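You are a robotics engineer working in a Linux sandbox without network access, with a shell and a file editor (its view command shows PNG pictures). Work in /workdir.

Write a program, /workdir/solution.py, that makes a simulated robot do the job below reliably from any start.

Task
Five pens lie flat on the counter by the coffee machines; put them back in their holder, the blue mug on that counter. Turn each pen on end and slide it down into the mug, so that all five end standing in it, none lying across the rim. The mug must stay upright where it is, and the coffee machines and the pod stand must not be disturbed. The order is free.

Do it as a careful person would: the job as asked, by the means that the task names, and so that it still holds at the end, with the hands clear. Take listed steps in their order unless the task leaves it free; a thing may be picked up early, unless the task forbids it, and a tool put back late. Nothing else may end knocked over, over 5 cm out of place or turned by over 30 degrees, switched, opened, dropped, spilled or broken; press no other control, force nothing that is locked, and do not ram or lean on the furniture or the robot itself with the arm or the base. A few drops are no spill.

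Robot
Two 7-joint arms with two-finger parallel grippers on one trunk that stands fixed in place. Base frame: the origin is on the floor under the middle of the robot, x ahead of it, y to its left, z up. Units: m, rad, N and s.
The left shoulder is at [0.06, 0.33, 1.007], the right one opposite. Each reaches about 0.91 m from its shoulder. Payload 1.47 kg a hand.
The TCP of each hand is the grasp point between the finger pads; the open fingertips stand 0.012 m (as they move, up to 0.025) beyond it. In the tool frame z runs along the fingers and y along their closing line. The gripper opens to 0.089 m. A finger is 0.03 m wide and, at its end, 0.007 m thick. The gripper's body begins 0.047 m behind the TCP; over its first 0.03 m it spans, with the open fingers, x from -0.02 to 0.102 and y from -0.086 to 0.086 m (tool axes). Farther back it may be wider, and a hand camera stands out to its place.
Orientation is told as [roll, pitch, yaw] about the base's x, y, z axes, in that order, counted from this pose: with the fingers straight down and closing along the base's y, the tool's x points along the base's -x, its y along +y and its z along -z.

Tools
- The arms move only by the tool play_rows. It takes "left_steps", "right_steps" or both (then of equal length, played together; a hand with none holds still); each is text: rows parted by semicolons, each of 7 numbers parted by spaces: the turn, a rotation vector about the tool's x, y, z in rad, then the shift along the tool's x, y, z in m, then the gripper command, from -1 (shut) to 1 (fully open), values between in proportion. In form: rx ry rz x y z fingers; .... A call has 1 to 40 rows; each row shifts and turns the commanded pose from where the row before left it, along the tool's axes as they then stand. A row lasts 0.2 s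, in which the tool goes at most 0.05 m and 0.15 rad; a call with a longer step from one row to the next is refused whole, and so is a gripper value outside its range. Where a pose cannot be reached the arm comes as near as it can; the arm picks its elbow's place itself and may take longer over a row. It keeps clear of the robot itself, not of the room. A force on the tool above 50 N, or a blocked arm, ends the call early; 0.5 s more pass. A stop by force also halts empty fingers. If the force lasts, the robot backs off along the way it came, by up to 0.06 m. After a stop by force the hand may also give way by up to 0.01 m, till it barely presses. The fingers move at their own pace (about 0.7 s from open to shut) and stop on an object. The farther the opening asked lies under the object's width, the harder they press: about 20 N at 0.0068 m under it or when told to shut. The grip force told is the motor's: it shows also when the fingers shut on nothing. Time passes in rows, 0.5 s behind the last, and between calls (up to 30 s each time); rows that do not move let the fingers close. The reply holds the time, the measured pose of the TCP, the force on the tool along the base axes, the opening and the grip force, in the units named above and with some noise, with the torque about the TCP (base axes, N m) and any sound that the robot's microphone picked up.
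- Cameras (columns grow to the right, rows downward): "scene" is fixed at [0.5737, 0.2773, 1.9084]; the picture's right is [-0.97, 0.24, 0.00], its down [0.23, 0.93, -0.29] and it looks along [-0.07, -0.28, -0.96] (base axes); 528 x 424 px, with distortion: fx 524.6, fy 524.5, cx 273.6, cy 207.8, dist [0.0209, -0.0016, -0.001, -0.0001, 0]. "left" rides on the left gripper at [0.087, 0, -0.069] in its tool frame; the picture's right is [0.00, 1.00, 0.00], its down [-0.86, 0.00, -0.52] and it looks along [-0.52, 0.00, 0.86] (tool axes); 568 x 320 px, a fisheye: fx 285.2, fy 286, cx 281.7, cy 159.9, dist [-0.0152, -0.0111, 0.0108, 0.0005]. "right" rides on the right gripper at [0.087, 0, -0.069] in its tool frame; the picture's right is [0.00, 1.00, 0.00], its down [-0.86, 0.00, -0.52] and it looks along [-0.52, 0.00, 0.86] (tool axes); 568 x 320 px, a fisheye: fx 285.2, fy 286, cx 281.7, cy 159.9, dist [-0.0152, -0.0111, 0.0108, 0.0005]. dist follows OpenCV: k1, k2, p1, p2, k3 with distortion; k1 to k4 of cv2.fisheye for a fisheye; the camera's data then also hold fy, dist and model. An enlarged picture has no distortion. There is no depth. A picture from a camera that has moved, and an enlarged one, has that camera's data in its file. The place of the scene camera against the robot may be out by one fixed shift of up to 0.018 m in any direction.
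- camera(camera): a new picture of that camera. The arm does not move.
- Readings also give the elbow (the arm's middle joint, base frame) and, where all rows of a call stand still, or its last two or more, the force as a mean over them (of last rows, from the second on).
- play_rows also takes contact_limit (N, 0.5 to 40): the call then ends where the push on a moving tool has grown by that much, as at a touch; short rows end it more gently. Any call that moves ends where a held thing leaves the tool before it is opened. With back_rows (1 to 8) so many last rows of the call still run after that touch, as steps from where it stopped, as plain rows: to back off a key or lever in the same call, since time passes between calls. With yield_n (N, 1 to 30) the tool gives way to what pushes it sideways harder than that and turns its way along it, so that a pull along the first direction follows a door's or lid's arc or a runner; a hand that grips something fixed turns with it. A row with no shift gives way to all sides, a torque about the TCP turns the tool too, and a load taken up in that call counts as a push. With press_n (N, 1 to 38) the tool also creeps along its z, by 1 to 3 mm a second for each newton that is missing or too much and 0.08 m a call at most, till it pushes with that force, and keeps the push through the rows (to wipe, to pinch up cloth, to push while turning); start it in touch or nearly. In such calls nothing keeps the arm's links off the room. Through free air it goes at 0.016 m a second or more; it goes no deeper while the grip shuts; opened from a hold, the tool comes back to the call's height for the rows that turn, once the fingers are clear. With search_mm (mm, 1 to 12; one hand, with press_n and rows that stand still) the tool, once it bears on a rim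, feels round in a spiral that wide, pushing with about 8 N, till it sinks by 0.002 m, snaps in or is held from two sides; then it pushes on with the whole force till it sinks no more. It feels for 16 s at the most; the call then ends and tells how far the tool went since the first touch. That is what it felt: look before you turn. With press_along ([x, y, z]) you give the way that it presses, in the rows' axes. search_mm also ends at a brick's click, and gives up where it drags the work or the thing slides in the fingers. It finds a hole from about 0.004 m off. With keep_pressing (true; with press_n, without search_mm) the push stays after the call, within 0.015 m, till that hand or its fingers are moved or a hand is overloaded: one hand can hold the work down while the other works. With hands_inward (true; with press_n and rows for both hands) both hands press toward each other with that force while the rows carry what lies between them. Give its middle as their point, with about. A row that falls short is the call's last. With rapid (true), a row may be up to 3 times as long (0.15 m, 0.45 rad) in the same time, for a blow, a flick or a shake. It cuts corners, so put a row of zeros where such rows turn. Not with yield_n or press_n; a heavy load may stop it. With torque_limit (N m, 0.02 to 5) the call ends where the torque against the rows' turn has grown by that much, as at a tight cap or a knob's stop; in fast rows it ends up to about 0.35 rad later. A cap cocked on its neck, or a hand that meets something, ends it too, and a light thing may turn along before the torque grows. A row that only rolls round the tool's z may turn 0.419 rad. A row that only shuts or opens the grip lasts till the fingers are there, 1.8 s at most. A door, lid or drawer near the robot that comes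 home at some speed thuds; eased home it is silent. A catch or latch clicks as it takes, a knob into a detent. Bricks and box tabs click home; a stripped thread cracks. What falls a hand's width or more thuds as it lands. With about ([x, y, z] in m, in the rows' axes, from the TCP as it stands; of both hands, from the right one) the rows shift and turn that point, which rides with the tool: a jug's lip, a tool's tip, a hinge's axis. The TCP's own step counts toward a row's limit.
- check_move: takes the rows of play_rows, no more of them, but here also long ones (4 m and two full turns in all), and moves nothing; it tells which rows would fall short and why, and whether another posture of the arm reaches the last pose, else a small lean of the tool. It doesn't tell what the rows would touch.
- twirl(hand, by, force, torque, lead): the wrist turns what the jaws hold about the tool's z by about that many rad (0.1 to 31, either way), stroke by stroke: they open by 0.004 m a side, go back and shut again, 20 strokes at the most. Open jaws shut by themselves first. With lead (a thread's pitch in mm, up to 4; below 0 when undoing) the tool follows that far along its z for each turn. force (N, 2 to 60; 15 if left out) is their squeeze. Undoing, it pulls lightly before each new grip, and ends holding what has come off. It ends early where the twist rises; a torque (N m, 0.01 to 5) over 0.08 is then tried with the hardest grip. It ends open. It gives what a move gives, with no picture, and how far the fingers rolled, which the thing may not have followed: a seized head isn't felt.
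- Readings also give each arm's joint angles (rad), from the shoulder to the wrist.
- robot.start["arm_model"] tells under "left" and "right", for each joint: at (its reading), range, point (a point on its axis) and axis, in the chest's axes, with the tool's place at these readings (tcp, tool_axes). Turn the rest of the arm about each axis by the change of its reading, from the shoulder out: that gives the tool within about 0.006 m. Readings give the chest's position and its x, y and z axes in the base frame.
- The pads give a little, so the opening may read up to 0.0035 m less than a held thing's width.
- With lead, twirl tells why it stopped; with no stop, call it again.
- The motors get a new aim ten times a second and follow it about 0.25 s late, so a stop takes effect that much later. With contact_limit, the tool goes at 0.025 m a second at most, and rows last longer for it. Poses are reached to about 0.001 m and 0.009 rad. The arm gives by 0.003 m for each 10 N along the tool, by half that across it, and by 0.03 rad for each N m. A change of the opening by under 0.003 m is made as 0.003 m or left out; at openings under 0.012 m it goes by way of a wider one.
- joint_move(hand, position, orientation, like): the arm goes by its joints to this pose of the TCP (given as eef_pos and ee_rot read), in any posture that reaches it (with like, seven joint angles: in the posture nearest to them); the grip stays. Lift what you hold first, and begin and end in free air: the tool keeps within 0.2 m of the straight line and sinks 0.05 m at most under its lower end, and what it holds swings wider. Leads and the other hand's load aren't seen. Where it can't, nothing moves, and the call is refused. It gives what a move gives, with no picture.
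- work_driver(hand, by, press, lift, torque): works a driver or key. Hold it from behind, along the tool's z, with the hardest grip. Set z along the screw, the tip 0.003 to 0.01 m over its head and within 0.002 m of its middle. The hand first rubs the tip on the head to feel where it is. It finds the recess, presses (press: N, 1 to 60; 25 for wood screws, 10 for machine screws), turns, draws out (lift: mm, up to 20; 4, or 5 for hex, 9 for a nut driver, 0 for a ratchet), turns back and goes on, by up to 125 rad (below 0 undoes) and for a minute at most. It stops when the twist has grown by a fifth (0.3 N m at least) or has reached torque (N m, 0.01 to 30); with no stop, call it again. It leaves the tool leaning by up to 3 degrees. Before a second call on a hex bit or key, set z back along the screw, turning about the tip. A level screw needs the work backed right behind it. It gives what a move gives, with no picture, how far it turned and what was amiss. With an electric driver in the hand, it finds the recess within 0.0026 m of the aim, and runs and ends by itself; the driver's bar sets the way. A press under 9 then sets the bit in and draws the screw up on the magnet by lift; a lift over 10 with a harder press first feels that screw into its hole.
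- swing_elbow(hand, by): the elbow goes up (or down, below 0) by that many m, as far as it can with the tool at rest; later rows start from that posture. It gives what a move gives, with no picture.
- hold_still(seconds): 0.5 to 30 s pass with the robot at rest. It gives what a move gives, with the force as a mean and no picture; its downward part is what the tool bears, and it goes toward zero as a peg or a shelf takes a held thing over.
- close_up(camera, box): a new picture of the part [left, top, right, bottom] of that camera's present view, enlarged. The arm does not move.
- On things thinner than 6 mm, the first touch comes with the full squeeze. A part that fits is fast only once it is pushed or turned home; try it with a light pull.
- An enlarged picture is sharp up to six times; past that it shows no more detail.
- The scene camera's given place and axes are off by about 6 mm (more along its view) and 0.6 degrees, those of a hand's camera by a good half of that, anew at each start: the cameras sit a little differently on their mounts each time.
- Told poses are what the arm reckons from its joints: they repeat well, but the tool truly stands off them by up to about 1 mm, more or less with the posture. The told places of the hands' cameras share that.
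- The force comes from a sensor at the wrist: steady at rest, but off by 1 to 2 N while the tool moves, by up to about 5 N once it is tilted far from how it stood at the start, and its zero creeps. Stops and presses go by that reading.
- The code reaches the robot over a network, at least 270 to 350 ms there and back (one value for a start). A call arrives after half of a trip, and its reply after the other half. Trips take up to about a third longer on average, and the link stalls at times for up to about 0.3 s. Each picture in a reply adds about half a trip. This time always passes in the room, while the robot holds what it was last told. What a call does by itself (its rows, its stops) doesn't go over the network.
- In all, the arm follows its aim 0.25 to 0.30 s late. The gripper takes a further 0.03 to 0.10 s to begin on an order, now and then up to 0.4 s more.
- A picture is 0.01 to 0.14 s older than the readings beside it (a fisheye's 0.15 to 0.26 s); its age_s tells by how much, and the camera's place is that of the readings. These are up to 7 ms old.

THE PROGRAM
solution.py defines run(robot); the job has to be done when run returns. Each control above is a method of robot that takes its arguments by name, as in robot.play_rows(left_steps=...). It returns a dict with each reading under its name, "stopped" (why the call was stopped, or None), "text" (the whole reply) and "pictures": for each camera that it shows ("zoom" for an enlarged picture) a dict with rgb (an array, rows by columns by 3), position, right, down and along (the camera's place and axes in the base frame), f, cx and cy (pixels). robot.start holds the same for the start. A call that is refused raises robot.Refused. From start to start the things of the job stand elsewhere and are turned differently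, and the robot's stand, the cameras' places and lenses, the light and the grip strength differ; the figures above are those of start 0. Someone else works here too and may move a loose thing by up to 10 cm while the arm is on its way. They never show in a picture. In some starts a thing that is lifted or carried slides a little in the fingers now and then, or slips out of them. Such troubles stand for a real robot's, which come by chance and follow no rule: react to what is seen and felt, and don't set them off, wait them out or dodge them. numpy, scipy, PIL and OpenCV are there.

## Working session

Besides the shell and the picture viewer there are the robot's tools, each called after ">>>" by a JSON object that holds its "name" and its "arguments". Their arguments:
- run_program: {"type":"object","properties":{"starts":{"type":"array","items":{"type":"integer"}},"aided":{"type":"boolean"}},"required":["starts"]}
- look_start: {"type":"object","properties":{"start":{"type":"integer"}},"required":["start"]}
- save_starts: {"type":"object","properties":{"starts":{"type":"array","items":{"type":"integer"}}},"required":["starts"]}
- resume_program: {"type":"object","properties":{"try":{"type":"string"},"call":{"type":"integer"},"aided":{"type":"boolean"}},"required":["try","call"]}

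Start 0 reads:
clock: 0.0
left_eef_pos: [0.3, 0.1105, 1.2864]
left_ee_rot: [0.0, 0.003, 0.0]
left_force: [0.0, 0.0, 0.0]
left_torque: [0.0, 0.0, 0.0]
left_gripper_width: 0.0887
left_finger_force: 0.1
left_joint angles: [0.695, -0.232, 0.033, 1.314, 0.01, 2.061, -2.41]
left_elbow: [0.046, 0.339, 1.3041]
right_eef_pos: [0.3689, -0.1309, 1.2191]
right_ee_rot: [0.0, 0.0, -0.002]
right_force: [0.0, 0.0, 0.0]
right_torque: [0.0, 0.0, 0.0]
right_gripper_width: 0.0887
right_finger_force: 0.0
right_joint angles: [0.984, -0.26, -0.318, 1.557, -0.084, 1.831, -2.485]
right_elbow: [0.0581, -0.3621, 1.3031]
chest position: [0.0002, -0.0002, 1.007]
chest axes: [[1.0, -0.0004, 0.0], [0.0004, 1.0, 0.0], [0.0, 0.0, 1.0]]
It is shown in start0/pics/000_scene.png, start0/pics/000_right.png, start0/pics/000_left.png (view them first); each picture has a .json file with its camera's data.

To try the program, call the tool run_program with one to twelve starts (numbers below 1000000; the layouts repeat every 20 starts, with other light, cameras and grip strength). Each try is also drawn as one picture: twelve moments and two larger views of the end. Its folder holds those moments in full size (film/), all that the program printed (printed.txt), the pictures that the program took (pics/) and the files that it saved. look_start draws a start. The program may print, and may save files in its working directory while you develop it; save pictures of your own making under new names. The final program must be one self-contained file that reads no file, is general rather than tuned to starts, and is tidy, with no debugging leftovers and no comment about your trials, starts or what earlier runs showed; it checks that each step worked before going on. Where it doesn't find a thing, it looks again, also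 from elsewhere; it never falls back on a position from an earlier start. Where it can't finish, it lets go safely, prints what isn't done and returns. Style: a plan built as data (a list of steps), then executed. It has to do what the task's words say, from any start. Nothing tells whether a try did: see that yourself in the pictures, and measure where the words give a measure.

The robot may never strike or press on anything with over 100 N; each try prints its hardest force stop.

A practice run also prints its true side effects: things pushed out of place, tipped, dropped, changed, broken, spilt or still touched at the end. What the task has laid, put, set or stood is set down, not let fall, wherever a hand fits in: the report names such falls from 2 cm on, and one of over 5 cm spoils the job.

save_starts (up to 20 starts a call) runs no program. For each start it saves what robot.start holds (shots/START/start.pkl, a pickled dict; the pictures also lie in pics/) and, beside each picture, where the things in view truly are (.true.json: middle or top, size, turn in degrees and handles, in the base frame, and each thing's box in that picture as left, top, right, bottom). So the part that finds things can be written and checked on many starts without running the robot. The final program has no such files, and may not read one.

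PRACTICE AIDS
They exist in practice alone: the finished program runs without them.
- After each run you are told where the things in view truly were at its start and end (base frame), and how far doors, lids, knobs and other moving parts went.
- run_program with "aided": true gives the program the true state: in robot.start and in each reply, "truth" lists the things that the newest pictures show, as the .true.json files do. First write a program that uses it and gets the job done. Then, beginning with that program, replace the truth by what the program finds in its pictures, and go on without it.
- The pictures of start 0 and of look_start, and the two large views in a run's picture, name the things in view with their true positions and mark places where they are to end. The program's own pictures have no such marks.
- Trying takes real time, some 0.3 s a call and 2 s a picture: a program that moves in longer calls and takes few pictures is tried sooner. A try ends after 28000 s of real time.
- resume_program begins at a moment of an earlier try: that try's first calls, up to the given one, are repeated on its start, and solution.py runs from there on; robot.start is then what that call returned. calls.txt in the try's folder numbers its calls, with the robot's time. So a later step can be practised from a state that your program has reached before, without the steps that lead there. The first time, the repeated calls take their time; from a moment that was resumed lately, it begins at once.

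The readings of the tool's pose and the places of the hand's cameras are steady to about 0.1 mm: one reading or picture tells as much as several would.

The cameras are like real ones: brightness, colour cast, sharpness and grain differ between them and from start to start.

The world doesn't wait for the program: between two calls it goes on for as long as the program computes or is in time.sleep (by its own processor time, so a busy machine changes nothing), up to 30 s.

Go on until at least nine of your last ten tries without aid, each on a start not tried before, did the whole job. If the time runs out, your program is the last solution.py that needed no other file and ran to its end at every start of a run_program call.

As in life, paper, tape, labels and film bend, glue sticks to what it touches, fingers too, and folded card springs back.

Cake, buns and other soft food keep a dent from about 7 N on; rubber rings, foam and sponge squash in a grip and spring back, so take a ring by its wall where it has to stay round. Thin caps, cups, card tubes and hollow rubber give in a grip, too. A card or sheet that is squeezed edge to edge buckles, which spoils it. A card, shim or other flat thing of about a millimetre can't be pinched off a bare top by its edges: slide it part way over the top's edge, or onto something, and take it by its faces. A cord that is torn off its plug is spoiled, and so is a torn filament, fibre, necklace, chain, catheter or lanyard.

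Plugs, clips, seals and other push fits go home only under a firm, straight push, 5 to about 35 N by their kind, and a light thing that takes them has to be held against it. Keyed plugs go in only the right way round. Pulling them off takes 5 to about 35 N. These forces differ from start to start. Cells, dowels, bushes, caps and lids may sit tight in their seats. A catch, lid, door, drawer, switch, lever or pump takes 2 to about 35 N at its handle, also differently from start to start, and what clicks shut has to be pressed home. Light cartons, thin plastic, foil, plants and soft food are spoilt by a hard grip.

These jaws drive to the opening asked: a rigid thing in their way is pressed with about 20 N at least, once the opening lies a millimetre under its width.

```bash
cd /workdir; ls -laR . | head -50; cat start0/pics/*.json; nproc; free -g; python3 -c "import cv2, scipy, numpy; print(cv2.__version__, scipy.__version__, numpy.__version__)"; pip list 2>/dev/null
```

```text
.:
total 16
drwxr-xr-x  4 agent agent 4096 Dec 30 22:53 .
drwxr-xr-x 22 root  root  4096 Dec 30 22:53 ..
drwxr-xr-x  2 agent agent 4096 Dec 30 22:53 pics
drwxr-xr-x  3 agent agent 4096 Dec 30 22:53 start0

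./pics:
total 8
drwxr-xr-x 2 agent agent 4096 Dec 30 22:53 .
drwxr-xr-x 4 agent agent 4096 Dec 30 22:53 ..

./start0:
total 12
drwxr-xr-x 3 agent agent 4096 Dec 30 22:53 .
drwxr-xr-x 4 agent agent 4096 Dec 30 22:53 ..
drwxr-xr-x 2 agent agent 4096 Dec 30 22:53 pics

./start0/pics:
total 864
drwxr-xr-x 2 agent agent   4096 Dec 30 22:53 .
drwxr-xr-x 3 agent agent   4096 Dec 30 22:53 ..
-rw-r--r-- 1 agent agent    273 Jan  1  1970 000_left.json
-rw-r--r-- 1 agent agent 271101 Jan  1  1970 000_left.png
-rw-r--r-- 1 agent agent    274 Jan  1  1970 000_right.json
-rw-r--r-- 1 agent agent 264145 Jan  1  1970 000_right.png
-rw-r--r-- 1 agent agent    275 Jan  1  1970 000_scene.json
-rw-r--r-- 1 agent agent 319996 Jan  1  1970 000_scene.png
{"position": [0.213, 0.1101, 1.3557], "right": [0.0016, 1.0, -0.0007], "down": [0.8576, -0.0011, 0.5144], "along": [0.5144, -0.0014, -0.8576], "f": 285.2, "cx": 281.7, "cy": 159.9, "fy": 286.0, "dist": [-0.0152, -0.0111, 0.0108, 0.0005], "model": "fisheye", "age_s": 0.207}{"position": [0.2829, -0.1316, 1.2888], "right": [0.0024, 1.0, -0.001], "down": [0.8559, -0.0015, 0.5171], "along": [0.5171, -0.0021, -0.8559], "f": 285.2, "cx": 281.7, "cy": 159.9, "fy": 286.0, "dist": [-0.0152, -0.0111, 0.0108, 0.0005], "model": "fisheye", "age_s": 0.231}{"position": [0.5737, 0.2773, 1.9084], "right": [-0.9705, 0.2411, 0.0], "down": [0.2308, 0.9292, -0.2885], "along": [-0.0696, -0.28, -0.9575], "f": 524.6, "cx": 273.6, "cy": 207.8, "fy": 524.5, "dist": [0.0209, -0.0016, -0.001, -0.0001, 0], "model": "radial", "age_s": 0.042}2
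               total        used        free      shared  buff/cache   available
Mem:               3           0           3           0           0           3
Swap:              0           0           0
4.12.0 1.16.1 2.3.5
```

View /workdir/start0/pics/000_scene.png

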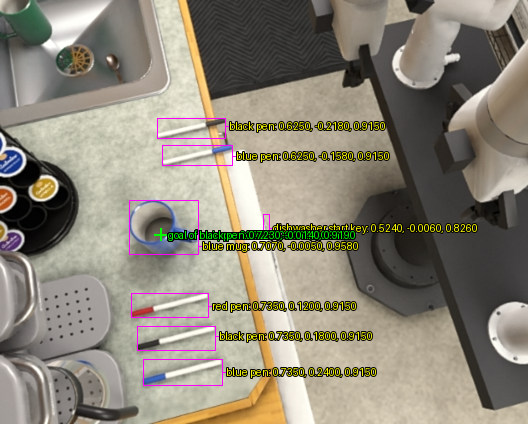

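View /workdir/start0/pics/000_right.png

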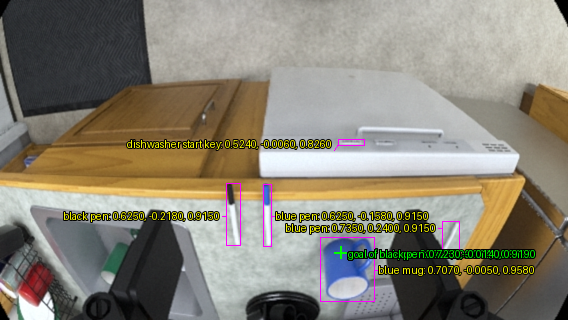

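View /workdir/start0/pics/000_left.png

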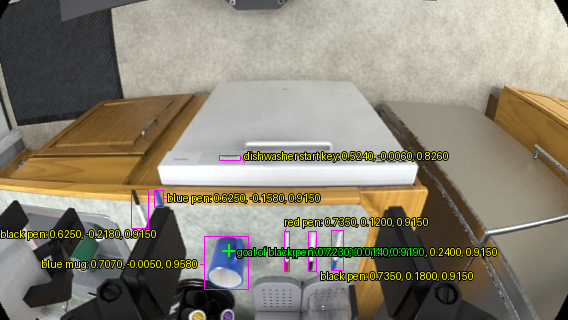

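>>> {"name": "save_starts", "arguments": {"starts": [0,1,2,3,4,5,6,7,8,9,10,11,12,13,14,15,16,17,18,19]}}

```text
shots/0: start.pkl, pics/000_scene.true.json, pics/000_right.true.json, pics/000_left.true.json
shots/1: start.pkl, pics/000_scene.true.json, pics/000_right.true.json, pics/000_left.true.json
shots/2: start.pkl, pics/000_scene.true.json, pics/000_right.true.json, pics/000_left.true.json
shots/3: start.pkl, pics/000_scene.true.json, pics/000_right.true.json, pics/000_left.true.json
shots/4: start.pkl, pics/000_scene.true.json, pics/000_right.true.json, pics/000_left.true.json
shots/5: start.pkl, pics/000_scene.true.json, pics/000_right.true.json, pics/000_left.true.json
shots/6: start.pkl, pics/000_scene.true.json, pics/000_right.true.json, pics/000_left.true.json
shots/7: start.pkl, pics/000_scene.true.json, pics/000_right.true.json, pics/000_left.true.json
shots/8: start.pkl, pics/000_scene.true.json, pics/000_right.true.json, pics/000_left.true.json
shots/9: start.pkl, pics/000_scene.true.json, pics/000_right.true.json, pics/000_left.true.json
shots/10: start.pkl, pics/000_scene.true.json, pics/000_right.true.json, pics/000_left.true.json
shots/11: start.pkl, pics/000_scene.true.json, pics/000_right.true.json, pics/000_left.true.json
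shots/12: start.pkl, pics/000_scene.true.json, pics/000_right.true.json, pics/000_left.true.json
shots/13: start.pkl, pics/000_scene.true.json, pics/000_right.true.json, pics/000_left.true.json
shots/14: start.pkl, pics/000_scene.true.json, pics/000_right.true.json, pics/000_left.true.json
shots/15: start.pkl, pics/000_scene.true.json, pics/000_right.true.json, pics/000_left.true.json
shots/16: start.pkl, pics/000_scene.true.json, pics/000_right.true.json, pics/000_left.true.json
shots/17: start.pkl, pics/000_scene.true.json, pics/000_right.true.json, pics/000_left.true.json
shots/18: start.pkl, pics/000_scene.true.json, pics/000_right.true.json, pics/000_left.true.json
shots/19: start.pkl, pics/000_scene.true.json, pics/000_right.true.json, pics/000_left.true.json
```

```bash
cd /workdir; cat shots/0/pics/000_scene.true.json; echo; python3 -c "
import pickle,pprint
s=pickle.load(open('shots/0/start.pkl','rb'))
for k,v in s.items():
    if k=='pictures':
        for c,p in v.items(): print(c,{a:(b if a!='rgb' else b.shape) for a,b in p.items()})
    else: print(k,':',v)
"
python3 - <<'E'
import json,cv2,numpy as np
for i in range(20):
    t=json.load(open(f'/workdir/shots/{i}/pics/000_scene.true.json'))
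    print(i)
    for o in (t if isinstance(t,list) else t.get('things',t)): print('   ',o)
for k in range(2):
    ims=[cv2.imread(f'/workdir/shots/{i}/pics/000_scene.png') for i in range(k*10,k*10+10)]
    ims+= [np.zeros_like(ims[0])]*2
    cv2.imwrite(f'/workdir/m{k}.png',np.vstack([np.hstack(ims[r*4:r*4+4]) for r in range(3)]))
E
```

```text
{"time_s": 0.0, "things": [{"name": "blue pen", "centre": [0.735, 0.24, 0.915], "size": [0.011, 0.011, 0.14], "yaw": 90.0, "tilt": 90, "foot_top_z": [0.908, 0.922], "box": [143, 359, 222, 385]}, {"name": "blue mug", "centre": [0.707, -0.005, 0.958], "size": [0.117, 0.078, 0.095], "yaw": 150.0, "tilt": 0, "foot_top_z": [0.91, 1.005], "handles": [[0.662, 0.02, 0.964]], "box": [129, 200, 198, 254]}, {"name": "black pen", "centre": [0.735, 0.18, 0.915], "size": [0.011, 0.011, 0.14], "yaw": 90.0, "tilt": 90, "foot_top_z": [0.908, 0.922], "box": [137, 326, 215, 350]}, {"name": "red pen", "centre": [0.735, 0.12, 0.915], "size": [0.011, 0.011, 0.14], "yaw": 90.0, "tilt": 90, "foot_top_z": [0.908, 0.922], "box": [131, 293, 208, 317]}, {"name": "blue pen", "centre": [0.625, -0.158, 0.915], "size": [0.011, 0.011, 0.14], "yaw": -90.0, "tilt": 90, "foot_top_z": [0.908, 0.922], "box": [162, 145, 232, 165]}, {"name": "black pen", "centre": [0.625, -0.218, 0.915], "size": [0.011, 0.011, 0.14], "yaw": -90.0, "tilt": 90, "foot_top_z": [0.908, 0.922], "box": [157, 118, 225, 138]}, {"name": "dishwasher start key", "centre": [0.524, -0.006, 0.826], "handles": [[0.522, -0.006, 0.826]], "moves": "slides", "axis": [1.0, 0.0, 0.0], "now": -0.0, "shut_open": [0.0, 0.002], "box": [263, 214, 269, 237]}]}
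stopped : None
text : clock: 0.0
left_eef_pos: [0.3, 0.1105, 1.2864]
left_ee_rot: [0.0, 0.003, 0.0]
left_force: [0.0, 0.0, 0.0]
left_torque: [0.0, 0.0, 0.0]
left_gripper_width: 0.0887
left_finger_force: 0.1
left_joint angles: [0.695, -0.232, 0.033, 1.314, 0.01, 2.061, -2.41]
left_elbow: [0.046, 0.339, 1.3041]
right_eef_pos: [0.3689, -0.1309, 1.2191]
right_ee_rot: [0.0, 0.0, -0.002]
right_force: [0.0, 0.0, 0.0]
right_torque: [0.0, 0.0, 0.0]
right_gripper_width: 0.0887
right_finger_force: 0.0
right_joint angles: [0.984, -0.26, -0.318, 1.557, -0.084, 1.831, -2.485]
right_elbow: [0.0581, -0.3621, 1.3031]
chest position: [0.0002, -0.0002, 1.007]
chest axes: [[1.0, -0.0004, 0.0], [0.0004, 1.0, 0.0], [0.0, 0.0, 1.0]]
clock : 0.0
left_eef_pos : [0.3, 0.1105, 1.2864]
left_ee_rot : [0.0, 0.003, 0.0]
left_force : [0.0, 0.0, 0.0]
left_torque : [0.0, 0.0, 0.0]
left_gripper_width : 0.0887
left_finger_force : 0.1
left_joint angles : [0.695, -0.232, 0.033, 1.314, 0.01, 2.061, -2.41]
left_elbow : [0.046, 0.339, 1.3041]
right_eef_pos : [0.3689, -0.1309, 1.2191]
right_ee_rot : [0.0, 0.0, -0.002]
right_force : [0.0, 0.0, 0.0]
right_torque : [0.0, 0.0, 0.0]
right_gripper_width : 0.0887
right_finger_force : 0.0
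right_joint angles : [0.984, -0.26, -0.318, 1.557, -0.084, 1.831, -2.485]
right_elbow : [0.0581, -0.3621, 1.3031]
chest position : [0.0002, -0.0002, 1.007]
chest axes : [[1.0, -0.0004, 0.0], [0.0004, 1.0, 0.0], [0.0, 0.0, 1.0]]
scene {'position': array([0.5737, 0.2773, 1.9084]), 'right': array([-0.9705,  0.2411,  0.    ]), 'down': array([ 0.2308,  0.9292, -0.2885]), 'along': array([-0.0696, -0.28  , -0.9575]), 'f': 524.6, 'cx': 273.6, 'cy': 207.8, 'fy': 524.5, 'dist': array([ 0.0209, -0.0016, -0.001 , -0.0001,  0.    ]), 'model': 'radial', 'age_s': 0.042, 'rgb': (424, 528, 3)}
right {'position': array([ 0.2829, -0.1316,  1.2888]), 'right': array([ 0.0024,  1.    , -0.001 ]), 'down': array([ 0.8559, -0.0015,  0.5171]), 'along': array([ 0.5171, -0.0021, -0.8559]), 'f': 285.2, 'cx': 281.7, 'cy': 159.9, 'fy': 286.0, 'dist': array([-0.0152, -0.0111,  0.0108,  0.0005]), 'model': 'fisheye', 'age_s': 0.231, 'rgb': (320, 568, 3)}
left {'position': array([0.213 , 0.1101, 1.3557]), 'right': array([ 1.6e-03,  1.0e+00, -7.0e-04]), 'down': array([ 0.8576, -0.0011,  0.5144]), 'along': array([ 0.5144, -0.0014, -0.8576]), 'f': 285.2, 'cx': 281.7, 'cy': 159.9, 'fy': 286.0, 'dist': array([-0.0152, -0.0111,  0.0108,  0.0005]), 'model': 'fisheye', 'age_s': 0.207, 'rgb': (320, 568, 3)}
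arm_model : {'left': {'at': [0.69394, -0.233, 0.03299, 1.31511, 0.01047, 2.06193, -2.41065], 'range': [[-3.05433, 3.05433], [-2.02458, 2.05949], [-3.05433, 3.05433], [-0.05236, 3.15905], [-3.05433, 3.05433], [-1.65806, 3.10669], [-3.05433, 3.05433]], 'point': [[0.06, 0.33, 0.0], [0.06, 0.33, 0.0], [0.008, 0.3733, 0.2851], [0.0461, 0.3393, 0.2972], [0.2439, 0.1613, 0.5264], [0.2439, 0.1613, 0.5264], [0.3002, 0.1106, 0.4292]], 'axis': [[0.0, 0.0, -1.0], [0.6396, 0.7687, 0.0], [0.1775, -0.1477, -0.973], [0.6639, 0.7478, 0.0076], [-0.6579, 0.5889, -0.4694], [0.6676, 0.7445, -0.0017], [0.003, -0.0004, 1.0]], 'slides': [False, False, False, False, False, False, False], 'tcp': [0.2998, 0.1107, 0.2794], 'tool_axes': [[-1.0, 0.0001, 0.003], [0.0001, 1.0, 0.0004], [-0.003, 0.0004, -1.0]]}, 'right': {'at': [0.98471, -0.26093, -0.31713, 1.55736, -0.08325, 1.83155, -2.48465], 'range': [[-3.05433, 3.05433], [-2.02458, 2.05949], [-3.05433, 3.05433], [-0.05236, 3.15905], [-3.05433, 3.05433], [-1.65806, 3.10669], [-3.05433, 3.05433]], 'point': [[0.06, -0.33, 0.0], [0.06, -0.33, 0.0], [0.0182, -0.393, 0.2831], [0.0585, -0.3619, 0.296], [0.3089, -0.1773, 0.4589], [0.3089, -0.1773, 0.4589], [0.3691, -0.1309, 0.362]], 'axis': [[0.0, 0.0, 1.0], [-0.8331, 0.5531, 0.0], [-0.1427, -0.2149, 0.9662], [-0.6249, 0.7766, 0.0804], [0.7656, 0.5893, 0.258], [-0.61, 0.7924, 0.0], [0.0001, 0.0002, -1.0]], 'slides': [False, False, False, False, False, False, False], 'tcp': [0.3691, -0.1309, 0.2122], 'tool_axes': [[-1.0, 0.0009, -0.0001], [0.0009, 1.0, 0.0002], [0.0001, 0.0002, -1.0]]}}
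0
    {'name': 'blue pen', 'centre': [0.735, 0.24, 0.915], 'size': [0.011, 0.011, 0.14], 'yaw': 90.0, 'tilt': 90, 'foot_top_z': [0.908, 0.922], 'box': [143, 359, 222, 385]}
    {'name': 'blue mug', 'centre': [0.707, -0.005, 0.958], 'size': [0.117, 0.078, 0.095], 'yaw': 150.0, 'tilt': 0, 'foot_top_z': [0.91, 1.005], 'handles': [[0.662, 0.02, 0.964]], 'box': [129, 200, 198, 254]}
    {'name': 'black pen', 'centre': [0.735, 0.18, 0.915], 'size': [0.011, 0.011, 0.14], 'yaw': 90.0, 'tilt': 90, 'foot_top_z': [0.908, 0.922], 'box': [137, 326, 215, 350]}
    {'name': 'red pen', 'centre': [0.735, 0.12, 0.915], 'size': [0.011, 0.011, 0.14], 'yaw': 90.0, 'tilt': 90, 'foot_top_z': [0.908, 0.922], 'box': [131, 293, 208, 317]}
    {'name': 'blue pen', 'centre': [0.625, -0.158, 0.915], 'size': [0.011, 0.011, 0.14], 'yaw': -90.0, 'tilt': 90, 'foot_top_z': [0.908, 0.922], 'box': [162, 145, 232, 165]}
    {'name': 'black pen', 'centre': [0.625, -0.218, 0.915], 'size': [0.011, 0.011, 0.14], 'yaw': -90.0, 'tilt': 90, 'foot_top_z': [0.908, 0.922], 'box': [157, 118, 225, 138]}
    {'name': 'dishwasher start key', 'centre': [0.524, -0.006, 0.826], 'handles': [[0.522, -0.006, 0.826]], 'moves': 'slides', 'axis': [1.0, 0.0, 0.0], 'now': -0.0, 'shut_open': [0.0, 0.002], 'box': [263, 214, 269, 237]}
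1
    {'name': 'blue pen', 'centre': [0.735, 0.24, 0.915], 'size': [0.011, 0.011, 0.14], 'yaw': 90.0, 'tilt': 90, 'foot_top_z': [0.908, 0.922], 'box': [157, 357, 236, 375]}
    {'name': 'blue mug', 'centre': [0.73, -0.019, 0.958], 'size': [0.117, 0.078, 0.095], 'yaw': -131.0, 'tilt': 0, 'foot_top_z': [0.91, 1.005], 'handles': [[0.696, -0.058, 0.964]], 'box': [153, 199, 203, 263]}
    {'name': 'black pen', 'centre': [0.735, 0.18, 0.915], 'size': [0.011, 0.011, 0.14], 'yaw': 90.0, 'tilt': 90, 'foot_top_z': [0.908, 0.922], 'box': [155, 325, 232, 342]}
    {'name': 'red pen', 'centre': [0.735, 0.12, 0.915], 'size': [0.011, 0.011, 0.14], 'yaw': 90.0, 'tilt': 90, 'foot_top_z': [0.908, 0.922], 'box': [153, 295, 228, 311]}
    {'name': 'blue pen', 'centre': [0.625, -0.158, 0.915], 'size': [0.011, 0.011, 0.14], 'yaw': -90.0, 'tilt': 90, 'foot_top_z': [0.908, 0.922], 'box': [198, 166, 264, 180]}
    {'name': 'black pen', 'centre': [0.625, -0.218, 0.915], 'size': [0.011, 0.011, 0.14], 'yaw': -90.0, 'tilt': 90, 'foot_top_z': [0.908, 0.922], 'box': [195, 144, 259, 157]}
2
    {'name': 'blue pen', 'centre': [0.685, 0.29, 0.915], 'size': [0.011, 0.011, 0.14], 'yaw': 90.0, 'tilt': 90, 'foot_top_z': [0.908, 0.922], 'box': [129, 348, 209, 380]}
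    {'name': 'blue mug', 'centre': [0.608, 0.07, 0.958], 'size': [0.117, 0.078, 0.095], 'yaw': -178.0, 'tilt': 0, 'foot_top_z': [0.91, 1.005], 'handles': [[0.557, 0.068, 0.964]], 'box': [136, 204, 205, 258]}
    {'name': 'black pen', 'centre': [0.685, 0.23, 0.915], 'size': [0.011, 0.011, 0.14], 'yaw': 90.0, 'tilt': 90, 'foot_top_z': [0.908, 0.922], 'box': [121, 316, 199, 347]}
    {'name': 'red pen', 'centre': [0.685, 0.17, 0.915], 'size': [0.011, 0.011, 0.14], 'yaw': 90.0, 'tilt': 90, 'foot_top_z': [0.908, 0.922], 'box': [114, 284, 190, 314]}
    {'name': 'blue pen', 'centre': [0.575, -0.108, 0.915], 'size': [0.011, 0.011, 0.14], 'yaw': -90.0, 'tilt': 90, 'foot_top_z': [0.908, 0.922], 'box': [135, 136, 204, 161]}
    {'name': 'black pen', 'centre': [0.575, -0.168, 0.915], 'size': [0.011, 0.011, 0.14], 'yaw': -90.0, 'tilt': 90, 'foot_top_z': [0.908, 0.922], 'box': [128, 111, 196, 135]}
    {'name': 'dishwasher start key', 'centre': [0.474, 0.044, 0.826], 'handles': [[0.473, 0.044, 0.826]], 'moves': 'slides', 'axis': [1.0, 0.0, 0.0], 'now': -0.0, 'shut_open': [0.0, 0.002], 'box': [240, 204, 248, 226]}
    {'name': 'dishwasher cancel key', 'centre': [0.474, 0.114, 0.826], 'handles': [[0.473, 0.114, 0.826]], 'moves': 'slides', 'axis': [1.0, 0.0, 0.0], 'now': -0.0, 'shut_open': [0.0, 0.002], 'box': [250, 235, 258, 257]}
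3
    {'name': 'blue pen', 'centre': [0.685, 0.24, 0.915], 'size': [0.011, 0.011, 0.14], 'yaw': 90.0, 'tilt': 90, 'foot_top_z': [0.908, 0.922], 'box': [101, 270, 161, 324]}
    {'name': 'blue mug', 'centre': [0.589, 0.014, 0.958], 'size': [0.117, 0.078, 0.095], 'yaw': 72.0, 'tilt': 0, 'foot_top_z': [0.91, 1.005], 'handles': [[0.605, 0.063, 0.964]], 'box': [228, 190, 289, 251]}
    {'name': 'black pen', 'centre': [0.685, 0.18, 0.915], 'size': [0.011, 0.011, 0.14], 'yaw': 90.0, 'tilt': 90, 'foot_top_z': [0.908, 0.922], 'box': [126, 246, 186, 298]}
    {'name': 'red pen', 'centre': [0.685, 0.12, 0.915], 'size': [0.011, 0.011, 0.14], 'yaw': 90.0, 'tilt': 90, 'foot_top_z': [0.908, 0.922], 'box': [150, 222, 209, 273]}
    {'name': 'blue pen', 'centre': [0.575, -0.158, 0.915], 'size': [0.011, 0.011, 0.14], 'yaw': -90.0, 'tilt': 90, 'foot_top_z': [0.908, 0.922], 'box': [292, 155, 353, 199]}
    {'name': 'black pen', 'centre': [0.575, -0.218, 0.915], 'size': [0.011, 0.011, 0.14], 'yaw': -90.0, 'tilt': 90, 'foot_top_z': [0.908, 0.922], 'box': [311, 134, 372, 177]}
    {'name': 'dishwasher cancel key', 'centre': [0.474, 0.064, 0.826], 'handles': [[0.472, 0.064, 0.826]], 'moves': 'slides', 'axis': [1.0, 0.0, 0.0], 'now': -0.0, 'shut_open': [0.0, 0.002], 'box': [280, 299, 296, 320]}
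4
    {'name': 'blue pen', 'centre': [0.685, 0.19, 0.915], 'size': [0.011, 0.011, 0.14], 'yaw': 90.0, 'tilt': 90, 'foot_top_z': [0.908, 0.922], 'box': [348, 312, 365, 379]}
    {'name': 'blue mug', 'centre': [0.623, -0.038, 0.958], 'size': [0.117, 0.078, 0.095], 'yaw': 61.0, 'tilt': 0, 'foot_top_z': [0.91, 1.005], 'handles': [[0.648, 0.007, 0.964]], 'box': [235, 257, 282, 306]}
    {'name': 'black pen', 'centre': [0.685, 0.13, 0.915], 'size': [0.011, 0.011, 0.14], 'yaw': 90.0, 'tilt': 90, 'foot_top_z': [0.908, 0.922], 'box': [321, 305, 339, 372]}
    {'name': 'red pen', 'centre': [0.685, 0.07, 0.915], 'size': [0.011, 0.011, 0.14], 'yaw': 90.0, 'tilt': 90, 'foot_top_z': [0.908, 0.922], 'box': [293, 298, 312, 364]}
    {'name': 'blue pen', 'centre': [0.575, -0.208, 0.915], 'size': [0.011, 0.011, 0.14], 'yaw': -90.0, 'tilt': 90, 'foot_top_z': [0.908, 0.922], 'box': [185, 222, 207, 280]}
    {'name': 'black pen', 'centre': [0.575, -0.268, 0.915], 'size': [0.011, 0.011, 0.14], 'yaw': -90.0, 'tilt': 90, 'foot_top_z': [0.908, 0.922], 'box': [160, 216, 183, 274]}
5
    {'name': 'blue pen', 'centre': [0.685, 0.19, 0.915], 'size': [0.011, 0.011, 0.14], 'yaw': 90.0, 'tilt': 90, 'foot_top_z': [0.908, 0.922], 'box': [405, 257, 420, 341]}
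    {'name': 'blue mug', 'centre': [0.667, -0.071, 0.958], 'size': [0.117, 0.078, 0.095], 'yaw': 174.0, 'tilt': 0, 'foot_top_z': [0.91, 1.005], 'handles': [[0.616, -0.065, 0.964]], 'box': [228, 259, 280, 332]}
    {'name': 'black pen', 'centre': [0.685, 0.13, 0.915], 'size': [0.011, 0.011, 0.14], 'yaw': 90.0, 'tilt': 90, 'foot_top_z': [0.908, 0.922], 'box': [370, 258, 384, 342]}
    {'name': 'red pen', 'centre': [0.685, 0.07, 0.915], 'size': [0.011, 0.011, 0.14], 'yaw': 90.0, 'tilt': 90, 'foot_top_z': [0.908, 0.922], 'box': [335, 260, 348, 345]}
    {'name': 'blue pen', 'centre': [0.575, -0.208, 0.915], 'size': [0.011, 0.011, 0.14], 'yaw': -90.0, 'tilt': 90, 'foot_top_z': [0.908, 0.922], 'box': [171, 206, 179, 288]}
    {'name': 'black pen', 'centre': [0.575, -0.268, 0.915], 'size': [0.011, 0.011, 0.14], 'yaw': -90.0, 'tilt': 90, 'foot_top_z': [0.908, 0.922], 'box': [136, 209, 144, 290]}
    {'name': 'dishwasher start key', 'centre': [0.474, -0.056, 0.826], 'handles': [[0.472, -0.056, 0.826]], 'moves': 'slides', 'axis': [1.0, 0.0, 0.0], 'now': -0.0, 'shut_open': [0.0, 0.002]}
    {'name': 'dishwasher cancel key', 'centre': [0.474, 0.014, 0.826], 'handles': [[0.472, 0.014, 0.826]], 'moves': 'slides', 'axis': [1.0, 0.0, 0.0], 'now': -0.0, 'shut_open': [0.0, 0.002]}
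6
    {'name': 'blue pen', 'centre': [0.735, 0.19, 0.915], 'size': [0.011, 0.011, 0.14], 'yaw': 90.0, 'tilt': 90, 'foot_top_z': [0.908, 0.922], 'box': [307, 292, 312, 353]}
    {'name': 'blue mug', 'centre': [0.614, -0.024, 0.958], 'size': [0.117, 0.078, 0.095], 'yaw': -108.0, 'tilt': 0, 'foot_top_z': [0.91, 1.005], 'handles': [[0.598, -0.072, 0.964]], 'box': [193, 248, 243, 288]}
    {'name': 'black pen', 'centre': [0.735, 0.13, 0.915], 'size': [0.011, 0.011, 0.14], 'yaw': 90.0, 'tilt': 90, 'foot_top_z': [0.908, 0.922], 'box': [281, 292, 286, 353]}
    {'name': 'red pen', 'centre': [0.735, 0.07, 0.915], 'size': [0.011, 0.011, 0.14], 'yaw': 90.0, 'tilt': 90, 'foot_top_z': [0.908, 0.922], 'box': [254, 292, 260, 353]}
    {'name': 'blue pen', 'centre': [0.625, -0.208, 0.915], 'size': [0.011, 0.011, 0.14], 'yaw': -90.0, 'tilt': 90, 'foot_top_z': [0.908, 0.922], 'box': [138, 246, 147, 304]}
    {'name': 'black pen', 'centre': [0.625, -0.268, 0.915], 'size': [0.011, 0.011, 0.14], 'yaw': -90.0, 'tilt': 90, 'foot_top_z': [0.908, 0.922], 'box': [113, 246, 123, 304]}
7
    {'name': 'blue pen', 'centre': [0.685, 0.29, 0.915], 'size': [0.011, 0.011, 0.14], 'yaw': 90.0, 'tilt': 90, 'foot_top_z': [0.908, 0.922], 'box': [281, 325, 324, 378]}
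    {'name': 'blue mug', 'centre': [0.625, 0.042, 0.958], 'size': [0.117, 0.078, 0.095], 'yaw': -13.0, 'tilt': 0, 'foot_top_z': [0.91, 1.005], 'handles': [[0.675, 0.03, 0.964]], 'box': [211, 233, 259, 275]}
    {'name': 'black pen', 'centre': [0.685, 0.23, 0.915], 'size': [0.011, 0.011, 0.14], 'yaw': 90.0, 'tilt': 90, 'foot_top_z': [0.908, 0.922], 'box': [260, 308, 303, 359]}
    {'name': 'red pen', 'centre': [0.685, 0.17, 0.915], 'size': [0.011, 0.011, 0.14], 'yaw': 90.0, 'tilt': 90, 'foot_top_z': [0.908, 0.922], 'box': [239, 290, 283, 342]}
    {'name': 'blue pen', 'centre': [0.575, -0.108, 0.915], 'size': [0.011, 0.011, 0.14], 'yaw': -90.0, 'tilt': 90, 'foot_top_z': [0.908, 0.922], 'box': [179, 176, 221, 224]}
< truncated lines 106-108 >
....0, 'tilt': 90, 'foot_top_z': [0.908, 0.922], 'box': [104, 292, 177, 328]}
    {'name': 'blue mug', 'centre': [0.642, 0.021, 0.958], 'size': [0.117, 0.078, 0.095], 'yaw': 78.0, 'tilt': 0, 'foot_top_z': [0.91, 1.005], 'handles': [[0.652, 0.071, 0.964]], 'box': [187, 168, 239, 231]}
    {'name': 'black pen', 'centre': [0.685, 0.18, 0.915], 'size': [0.011, 0.011, 0.14], 'yaw': 90.0, 'tilt': 90, 'foot_top_z': [0.908, 0.922], 'box': [118, 260, 191, 296]}
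    {'name': 'red pen', 'centre': [0.685, 0.12, 0.915], 'size': [0.011, 0.011, 0.14], 'yaw': 90.0, 'tilt': 90, 'foot_top_z': [0.908, 0.922], 'box': [132, 230, 205, 265]}
    {'name': 'blue pen', 'centre': [0.575, -0.158, 0.915], 'size': [0.011, 0.011, 0.14], 'yaw': -90.0, 'tilt': 90, 'foot_top_z': [0.908, 0.922], 'box': [249, 117, 319, 150]}
    {'name': 'black pen', 'centre': [0.575, -0.218, 0.915], 'size': [0.011, 0.011, 0.14], 'yaw': -90.0, 'tilt': 90, 'foot_top_z': [0.908, 0.922], 'box': [261, 89, 332, 121]}
9
    {'name': 'blue pen', 'centre': [0.685, 0.19, 0.915], 'size': [0.011, 0.011, 0.14], 'yaw': 90.0, 'tilt': 90, 'foot_top_z': [0.908, 0.922], 'box': [392, 174, 455, 226]}
    {'name': 'blue mug', 'centre': [0.577, -0.031, 0.958], 'size': [0.117, 0.078, 0.095], 'yaw': -36.0, 'tilt': 0, 'foot_top_z': [0.91, 1.005], 'handles': [[0.618, -0.061, 0.964]], 'box': [276, 203, 324, 275]}
    {'name': 'black pen', 'centre': [0.685, 0.13, 0.915], 'size': [0.011, 0.011, 0.14], 'yaw': 90.0, 'tilt': 90, 'foot_top_z': [0.908, 0.922], 'box': [372, 196, 434, 250]}
    {'name': 'red pen', 'centre': [0.685, 0.07, 0.915], 'size': [0.011, 0.011, 0.14], 'yaw': 90.0, 'tilt': 90, 'foot_top_z': [0.908, 0.922], 'box': [351, 219, 413, 274]}
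    {'name': 'blue pen', 'centre': [0.575, -0.208, 0.915], 'size': [0.011, 0.011, 0.14], 'yaw': -90.0, 'tilt': 90, 'foot_top_z': [0.908, 0.922], 'box': [201, 291, 262, 350]}
    {'name': 'black pen', 'centre': [0.575, -0.268, 0.915], 'size': [0.011, 0.011, 0.14], 'yaw': -90.0, 'tilt': 90, 'foot_top_z': [0.908, 0.922], 'box': [177, 317, 239, 377]}
    {'name': 'dishwasher cancel key', 'centre': [0.474, 0.014, 0.826], 'handles': [[0.472, 0.014, 0.826]], 'moves': 'slides', 'axis': [1.0, 0.0, 0.0], 'now': -0.0, 'shut_open': [0.0, 0.002]}
    {'name': 'dishwasher start key', 'centre': [0.474, -0.056, 0.826], 'handles': [[0.472, -0.056, 0.826]], 'moves': 'slides', 'axis': [1.0, 0.0, 0.0], 'now': -0.0, 'shut_open': [0.0, 0.002]}
10
    {'name': 'blue pen', 'centre': [0.685, 0.24, 0.915], 'size': [0.011, 0.011, 0.14], 'yaw': 90.0, 'tilt': 90, 'foot_top_z': [0.908, 0.922], 'box': [340, 306, 366, 380]}
    {'name': 'blue mug', 'centre': [0.6, -0.002, 0.958], 'size': [0.117, 0.078, 0.095], 'yaw': -21.0, 'tilt': 0, 'foot_top_z': [0.91, 1.005], 'handles': [[0.648, -0.02, 0.964]], 'box': [225, 219, 274, 278]}
    {'name': 'black pen', 'centre': [0.685, 0.18, 0.915], 'size': [0.011, 0.011, 0.14], 'yaw': 90.0, 'tilt': 90, 'foot_top_z': [0.908, 0.922], 'box': [308, 295, 336, 369]}
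    {'name': 'red pen', 'centre': [0.685, 0.12, 0.915], 'size': [0.011, 0.011, 0.14], 'yaw': 90.0, 'tilt': 90, 'foot_top_z': [0.908, 0.922], 'box': [278, 285, 306, 357]}
    {'name': 'blue pen', 'centre': [0.575, -0.158, 0.915], 'size': [0.011, 0.011, 0.14], 'yaw': -90.0, 'tilt': 90, 'foot_top_z': [0.908, 0.922], 'box': [162, 189, 193, 254]}
    {'name': 'black pen', 'centre': [0.575, -0.218, 0.915], 'size': [0.011, 0.011, 0.14], 'yaw': -90.0, 'tilt': 90, 'foot_top_z': [0.908, 0.922], 'box': [134, 179, 166, 244]}
    {'name': 'dishwasher start key', 'centre': [0.474, -0.006, 0.826], 'handles': [[0.472, -0.006, 0.826]], 'moves': 'slides', 'axis': [1.0, 0.0, 0.0], 'now': -0.0, 'shut_open': [0.0, 0.002]}
11
    {'name': 'blue pen', 'centre': [0.685, 0.24, 0.915], 'size': [0.011, 0.011, 0.14], 'yaw': 90.0, 'tilt': 90, 'foot_top_z': [0.908, 0.922], 'box': [398, 287, 408, 373]}
    {'name': 'blue mug', 'centre': [0.634, 0.0, 0.958], 'size': [0.117, 0.078, 0.095], 'yaw': -90.0, 'tilt': 0, 'foot_top_z': [0.91, 1.005], 'handles': [[0.634, -0.051, 0.964]], 'box': [227, 255, 300, 308]}
    {'name': 'black pen', 'centre': [0.685, 0.18, 0.915], 'size': [0.011, 0.011, 0.14], 'yaw': 90.0, 'tilt': 90, 'foot_top_z': [0.908, 0.922], 'box': [362, 283, 373, 369]}
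    {'name': 'red pen', 'centre': [0.685, 0.12, 0.915], 'size': [0.011, 0.011, 0.14], 'yaw': 90.0, 'tilt': 90, 'foot_top_z': [0.908, 0.922], 'box': [325, 280, 338, 366]}
    {'name': 'blue pen', 'centre': [0.575, -0.158, 0.915], 'size': [0.011, 0.011, 0.14], 'yaw': -90.0, 'tilt': 90, 'foot_top_z': [0.908, 0.922], 'box': [167, 201, 184, 283]}
    {'name': 'black pen', 'centre': [0.575, -0.218, 0.915], 'size': [0.011, 0.011, 0.14], 'yaw': -90.0, 'tilt': 90, 'foot_top_z': [0.908, 0.922], 'box': [132, 198, 150, 279]}
    {'name': 'dishwasher start key', 'centre': [0.474, -0.006, 0.826], 'handles': [[0.472, -0.006, 0.826]], 'moves': 'slides', 'axis': [1.0, 0.0, 0.0], 'now': -0.0, 'shut_open': [0.0, 0.002]}
    {'name': 'dishwasher cancel key', 'centre': [0.474, 0.064, 0.826], 'handles': [[0.473, 0.064, 0.826]], 'moves': 'slides', 'axis': [1.0, 0.0, 0.0], 'now': -0.0, 'shut_open': [0.0, 0.002]}
12
    {'name': 'blue pen', 'centre': [0.685, 0.19, 0.915], 'size': [0.011, 0.011, 0.14], 'yaw': 90.0, 'tilt': 90, 'foot_top_z': [0.908, 0.922], 'box': [227, 95, 272, 136]}
    {'name': 'blue mug', 'centre': [0.697, -0.062, 0.958], 'size': [0.117, 0.078, 0.095], 'yaw': 89.0, 'tilt': 0, 'foot_top_z': [0.91, 1.005], 'handles': [[0.698, -0.01, 0.964]], 'box': [313, 157, 362, 207]}
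    {'name': 'black pen', 'centre': [0.685, 0.13, 0.915], 'size': [0.011, 0.011, 0.14], 'yaw': 90.0, 'tilt': 90, 'foot_top_z': [0.908, 0.922], 'box': [244, 112, 290, 154]}
    {'name': 'red pen', 'centre': [0.685, 0.07, 0.915], 'size': [0.011, 0.011, 0.14], 'yaw': 90.0, 'tilt': 90, 'foot_top_z': [0.908, 0.922], 'box': [263, 129, 309, 171]}
    {'name': 'blue pen', 'centre': [0.575, -0.208, 0.915], 'size': [0.011, 0.011, 0.14], 'yaw': -90.0, 'tilt': 90, 'foot_top_z': [0.908, 0.922], 'box': [317, 245, 364, 293]}
    {'name': 'black pen', 'centre': [0.575, -0.268, 0.915], 'size': [0.011, 0.011, 0.14], 'yaw': -90.0, 'tilt': 90, 'foot_top_z': [0.908, 0.922], 'box': [338, 264, 384, 314]}
    {'name': 'dishwasher cancel key', 'centre': [0.474, 0.014, 0.826], 'handles': [[0.473, 0.014, 0.826]], 'moves': 'slides', 'axis': [1.0, 0.0, 0.0], 'now': -0.0, 'shut_open': [0.0, 0.002], 'box': [232, 229, 245, 244]}
13
    {'name': 'blue pen', 'centre': [0.685, 0.24, 0.915], 'size': [0.011, 0.011, 0.14], 'yaw': 90.0, 'tilt': 90, 'foot_top_z': [0.908, 0.922], 'box': [197, 349, 263, 381]}
    {'name': 'blue mug', 'centre': [0.631, 0.019, 0.958], 'size': [0.117, 0.078, 0.095], 'yaw': -58.0, 'tilt': 0, 'foot_top_z': [0.91, 1.005], 'handles': [[0.658, -0.025, 0.964]], 'box': [190, 233, 241, 277]}
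    {'name': 'black pen', 'centre': [0.685, 0.18, 0.915], 'size': [0.011, 0.011, 0.14], 'yaw': 90.0, 'tilt': 90, 'foot_top_z': [0.908, 0.922], 'box': [187, 321, 252, 353]}
    {'name': 'red pen', 'centre': [0.685, 0.12, 0.915], 'size': [0.011, 0.011, 0.14], 'yaw': 90.0, 'tilt': 90, 'foot_top_z': [0.908, 0.922], 'box': [176, 293, 241, 324]}
    {'name': 'blue pen', 'centre': [0.575, -0.158, 0.915], 'size': [0.011, 0.011, 0.14], 'yaw': -90.0, 'tilt': 90, 'foot_top_z': [0.908, 0.922], 'box': [180, 156, 241, 184]}
    {'name': 'black pen', 'centre': [0.575, -0.218, 0.915], 'size': [0.011, 0.011, 0.14], 'yaw': -90.0, 'tilt': 90, 'foot_top_z': [0.908, 0.922], 'box': [171, 132, 231, 159]}
14
    {'name': 'blue pen', 'centre': [0.685, 0.19, 0.915], 'size': [0.011, 0.011, 0.14], 'yaw': 90.0, 'tilt': 90, 'foot_top_z': [0.908, 0.922], 'box': [285, 318, 324, 384]}
    {'name': 'blue mug', 'centre': [0.682, -0.065, 0.958], 'size': [0.117, 0.078, 0.095], 'yaw': -177.0, 'tilt': 0, 'foot_top_z': [0.91, 1.005], 'handles': [[0.631, -0.068, 0.964]], 'box': [165, 253, 212, 311]}
    {'name': 'black pen', 'centre': [0.685, 0.13, 0.915], 'size': [0.011, 0.011, 0.14], 'yaw': 90.0, 'tilt': 90, 'foot_top_z': [0.908, 0.922], 'box': [259, 303, 298, 367]}
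    {'name': 'red pen', 'centre': [0.685, 0.07, 0.915], 'size': [0.011, 0.011, 0.14], 'yaw': 90.0, 'tilt': 90, 'foot_top_z': [0.908, 0.922], 'box': [233, 288, 272, 351]}
    {'name': 'blue pen', 'centre': [0.575, -0.208, 0.915], 'size': [0.011, 0.011, 0.14], 'yaw': -90.0, 'tilt': 90, 'foot_top_z': [0.908, 0.922], 'box': [152, 184, 192, 237]}
    {'name': 'black pen', 'centre': [0.575, -0.268, 0.915], 'size': [0.011, 0.011, 0.14], 'yaw': -90.0, 'tilt': 90, 'foot_top_z': [0.908, 0.922], 'box': [130, 172, 170, 224]}
15
    {'name': 'blue pen', 'centre': [0.685, 0.24, 0.915], 'size': [0.011, 0.011, 0.14], 'yaw': 90.0, 'tilt': 90, 'foot_top_z': [0.908, 0.922], 'box': [387, 292, 404, 376]}
    {'name': 'blue mug', 'centre': [0.706, 0.018, 0.958], 'size': [0.117, 0.078, 0.095], 'yaw': 66.0, 'tilt': 0, 'foot_top_z': [0.91, 1.005], 'handles': [[0.726, 0.065, 0.964]], 'box': [228, 296, 295, 349]}
    {'name': 'black pen', 'centre': [0.685, 0.18, 0.915], 'size': [0.011, 0.011, 0.14], 'yaw': 90.0, 'tilt': 90, 'foot_top_z': [0.908, 0.922], 'box': [353, 287, 369, 370]}
    {'name': 'red pen', 'centre': [0.685, 0.12, 0.915], 'size': [0.011, 0.011, 0.14], 'yaw': 90.0, 'tilt': 90, 'foot_top_z': [0.908, 0.922], 'box': [317, 281, 334, 364]}
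    {'name': 'blue pen', 'centre': [0.575, -0.158, 0.915], 'size': [0.011, 0.011, 0.14], 'yaw': -90.0, 'tilt': 90, 'foot_top_z': [0.908, 0.922], 'box': [167, 194, 187, 273]}
    {'name': 'black pen', 'centre': [0.575, -0.218, 0.915], 'size': [0.011, 0.011, 0.14], 'yaw': -90.0, 'tilt': 90, 'foot_top_z': [0.908, 0.922], 'box': [133, 188, 153, 268]}
16
    {'name': 'blue pen', 'centre': [0.685, 0.29, 0.915], 'size': [0.011, 0.011, 0.14], 'yaw': 90.0, 'tilt': 90, 'foot_top_z': [0.908, 0.922], 'box': [375, 288, 406, 344]}
    {'name': 'blue mug', 'centre': [0.597, 0.077, 0.958], 'size': [0.117, 0.078, 0.095], 'yaw': 109.0, 'tilt': 0, 'foot_top_z': [0.91, 1.005], 'handles': [[0.581, 0.126, 0.964]], 'box': [271, 299, 314, 342]}
    {'name': 'black pen', 'centre': [0.685, 0.23, 0.915], 'size': [0.011, 0.011, 0.14], 'yaw': 90.0, 'tilt': 90, 'foot_top_z': [0.908, 0.922], 'box': [353, 298, 384, 355]}
    {'name': 'red pen', 'centre': [0.685, 0.17, 0.915], 'size': [0.011, 0.011, 0.14], 'yaw': 90.0, 'tilt': 90, 'foot_top_z': [0.908, 0.922], 'box': [330, 308, 360, 366]}
    {'name': 'blue pen', 'centre': [0.575, -0.108, 0.915], 'size': [0.011, 0.011, 0.14], 'yaw': -90.0, 'tilt': 90, 'foot_top_z': [0.908, 0.922], 'box': [205, 312, 231, 371]}
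    {'name': 'black pen', 'centre': [0.575, -0.168, 0.915], 'size': [0.011, 0.011, 0.14], 'yaw': -90.0, 'tilt': 90, 'foot_top_z': [0.908, 0.922], 'box': [181, 323, 207, 382]}
17
    {'name': 'blue pen', 'centre': [0.685, 0.24, 0.915], 'size': [0.011, 0.011, 0.14], 'yaw': 90.0, 'tilt': 90, 'foot_top_z': [0.908, 0.922], 'box': [414, 215, 458, 285]}
    {'name': 'blue mug', 'centre': [0.596, 0.01, 0.958], 'size': [0.117, 0.078, 0.095], 'yaw': 169.0, 'tilt': 0, 'foot_top_z': [0.91, 1.005], 'handles': [[0.545, 0.02, 0.964]], 'box': [281, 229, 330, 295]}
    {'name': 'black pen', 'centre': [0.685, 0.18, 0.915], 'size': [0.011, 0.011, 0.14], 'yaw': 90.0, 'tilt': 90, 'foot_top_z': [0.908, 0.922], 'box': [385, 230, 428, 301]}
    {'name': 'red pen', 'centre': [0.685, 0.12, 0.915], 'size': [0.011, 0.011, 0.14], 'yaw': 90.0, 'tilt': 90, 'foot_top_z': [0.908, 0.922], 'box': [357, 245, 399, 317]}
    {'name': 'blue pen', 'centre': [0.575, -0.158, 0.915], 'size': [0.011, 0.011, 0.14], 'yaw': -90.0, 'tilt': 90, 'foot_top_z': [0.908, 0.922], 'box': [193, 261, 232, 333]}
    {'name': 'black pen', 'centre': [0.575, -0.218, 0.915], 'size': [0.011, 0.011, 0.14], 'yaw': -90.0, 'tilt': 90, 'foot_top_z': [0.908, 0.922], 'box': [163, 276, 201, 349]}
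    {'name': 'dishwasher start key', 'centre': [0.474, -0.006, 0.826], 'handles': [[0.472, -0.006, 0.826]], 'moves': 'slides', 'axis': [1.0, 0.0, 0.0], 'now': -0.0, 'shut_open': [0.0, 0.002]}
    {'name': 'dishwasher cancel key', 'centre': [0.474, 0.064, 0.826], 'handles': [[0.473, 0.064, 0.826]], 'moves': 'slides', 'axis': [1.0, 0.0, 0.0], 'now': -0.0, 'shut_open': [0.0, 0.002]}
18
    {'name': 'blue pen', 'centre': [0.735, 0.24, 0.915], 'size': [0.011, 0.011, 0.14], 'yaw': 90.0, 'tilt': 90, 'foot_top_z': [0.908, 0.922], 'box': [225, 65, 269, 110]}
    {'name': 'blue mug', 'centre': [0.637, 0.02, 0.958], 'size': [0.117, 0.078, 0.095], 'yaw': -67.0, 'tilt': 0, 'foot_top_z': [0.91, 1.005], 'handles': [[0.658, -0.028, 0.964]], 'box': [260, 156, 312, 197]}
    {'name': 'black pen', 'centre': [0.735, 0.18, 0.915], 'size': [0.011, 0.011, 0.14], 'yaw': 90.0, 'tilt': 90, 'foot_top_z': [0.908, 0.922], 'box': [244, 83, 288, 128]}
    {'name': 'red pen', 'centre': [0.735, 0.12, 0.915], 'size': [0.011, 0.011, 0.14], 'yaw': 90.0, 'tilt': 90, 'foot_top_z': [0.908, 0.922], 'box': [262, 100, 306, 145]}
    {'name': 'blue pen', 'centre': [0.625, -0.158, 0.915], 'size': [0.011, 0.011, 0.14], 'yaw': -90.0, 'tilt': 90, 'foot_top_z': [0.908, 0.922], 'box': [317, 217, 361, 263]}
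    {'name': 'black pen', 'centre': [0.625, -0.218, 0.915], 'size': [0.011, 0.011, 0.14], 'yaw': -90.0, 'tilt': 90, 'foot_top_z': [0.908, 0.922], 'box': [336, 235, 380, 282]}
    {'name': 'dishwasher start key', 'centre': [0.524, -0.006, 0.826], 'handles': [[0.522, -0.006, 0.826]], 'moves': 'slides', 'axis': [1.0, 0.0, 0.0], 'now': -0.0, 'shut_open': [0.0, 0.002], 'box': [254, 220, 268, 234]}
19
    {'name': 'blue pen', 'centre': [0.685, 0.29, 0.915], 'size': [0.011, 0.011, 0.14], 'yaw': 90.0, 'tilt': 90, 'foot_top_z': [0.908, 0.922], 'box': [250, 74, 299, 107]}
    {'name': 'blue mug', 'centre': [0.582, 0.091, 0.958], 'size': [0.117, 0.078, 0.095], 'yaw': 168.0, 'tilt': 0, 'foot_top_z': [0.91, 1.005], 'handles': [[0.532, 0.102, 0.964]], 'box': [261, 154, 311, 194]}
    {'name': 'black pen', 'centre': [0.685, 0.23, 0.915], 'size': [0.011, 0.011, 0.14], 'yaw': 90.0, 'tilt': 90, 'foot_top_z': [0.908, 0.922], 'box': [264, 94, 313, 127]}
    {'name': 'red pen', 'centre': [0.685, 0.17, 0.915], 'size': [0.011, 0.011, 0.14], 'yaw': 90.0, 'tilt': 90, 'foot_top_z': [0.908, 0.922], 'box': [277, 114, 327, 147]}
    {'name': 'blue pen', 'centre': [0.575, -0.108, 0.915], 'size': [0.011, 0.011, 0.14], 'yaw': -90.0, 'tilt': 90, 'foot_top_z': [0.908, 0.922], 'box': [301, 234, 352, 269]}
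    {'name': 'black pen', 'centre': [0.575, -0.168, 0.915], 'size': [0.011, 0.011, 0.14], 'yaw': -90.0, 'tilt': 90, 'foot_top_z': [0.908, 0.922], 'box': [315, 255, 366, 290]}
    {'name': 'dishwasher start key', 'centre': [0.474, 0.044, 0.826], 'handles': [[0.473, 0.044, 0.826]], 'moves': 'slides', 'axis': [1.0, 0.0, 0.0], 'now': -0.0, 'shut_open': [0.0, 0.002], 'box': [253, 215, 263, 230]}
    {'name': 'dishwasher cancel key', 'centre': [0.474, 0.114, 0.826], 'handles': [[0.473, 0.114, 0.826]], 'moves': 'slides', 'axis': [1.0, 0.0, 0.0], 'now': -0.0, 'shut_open': [0.0, 0.002]}
```

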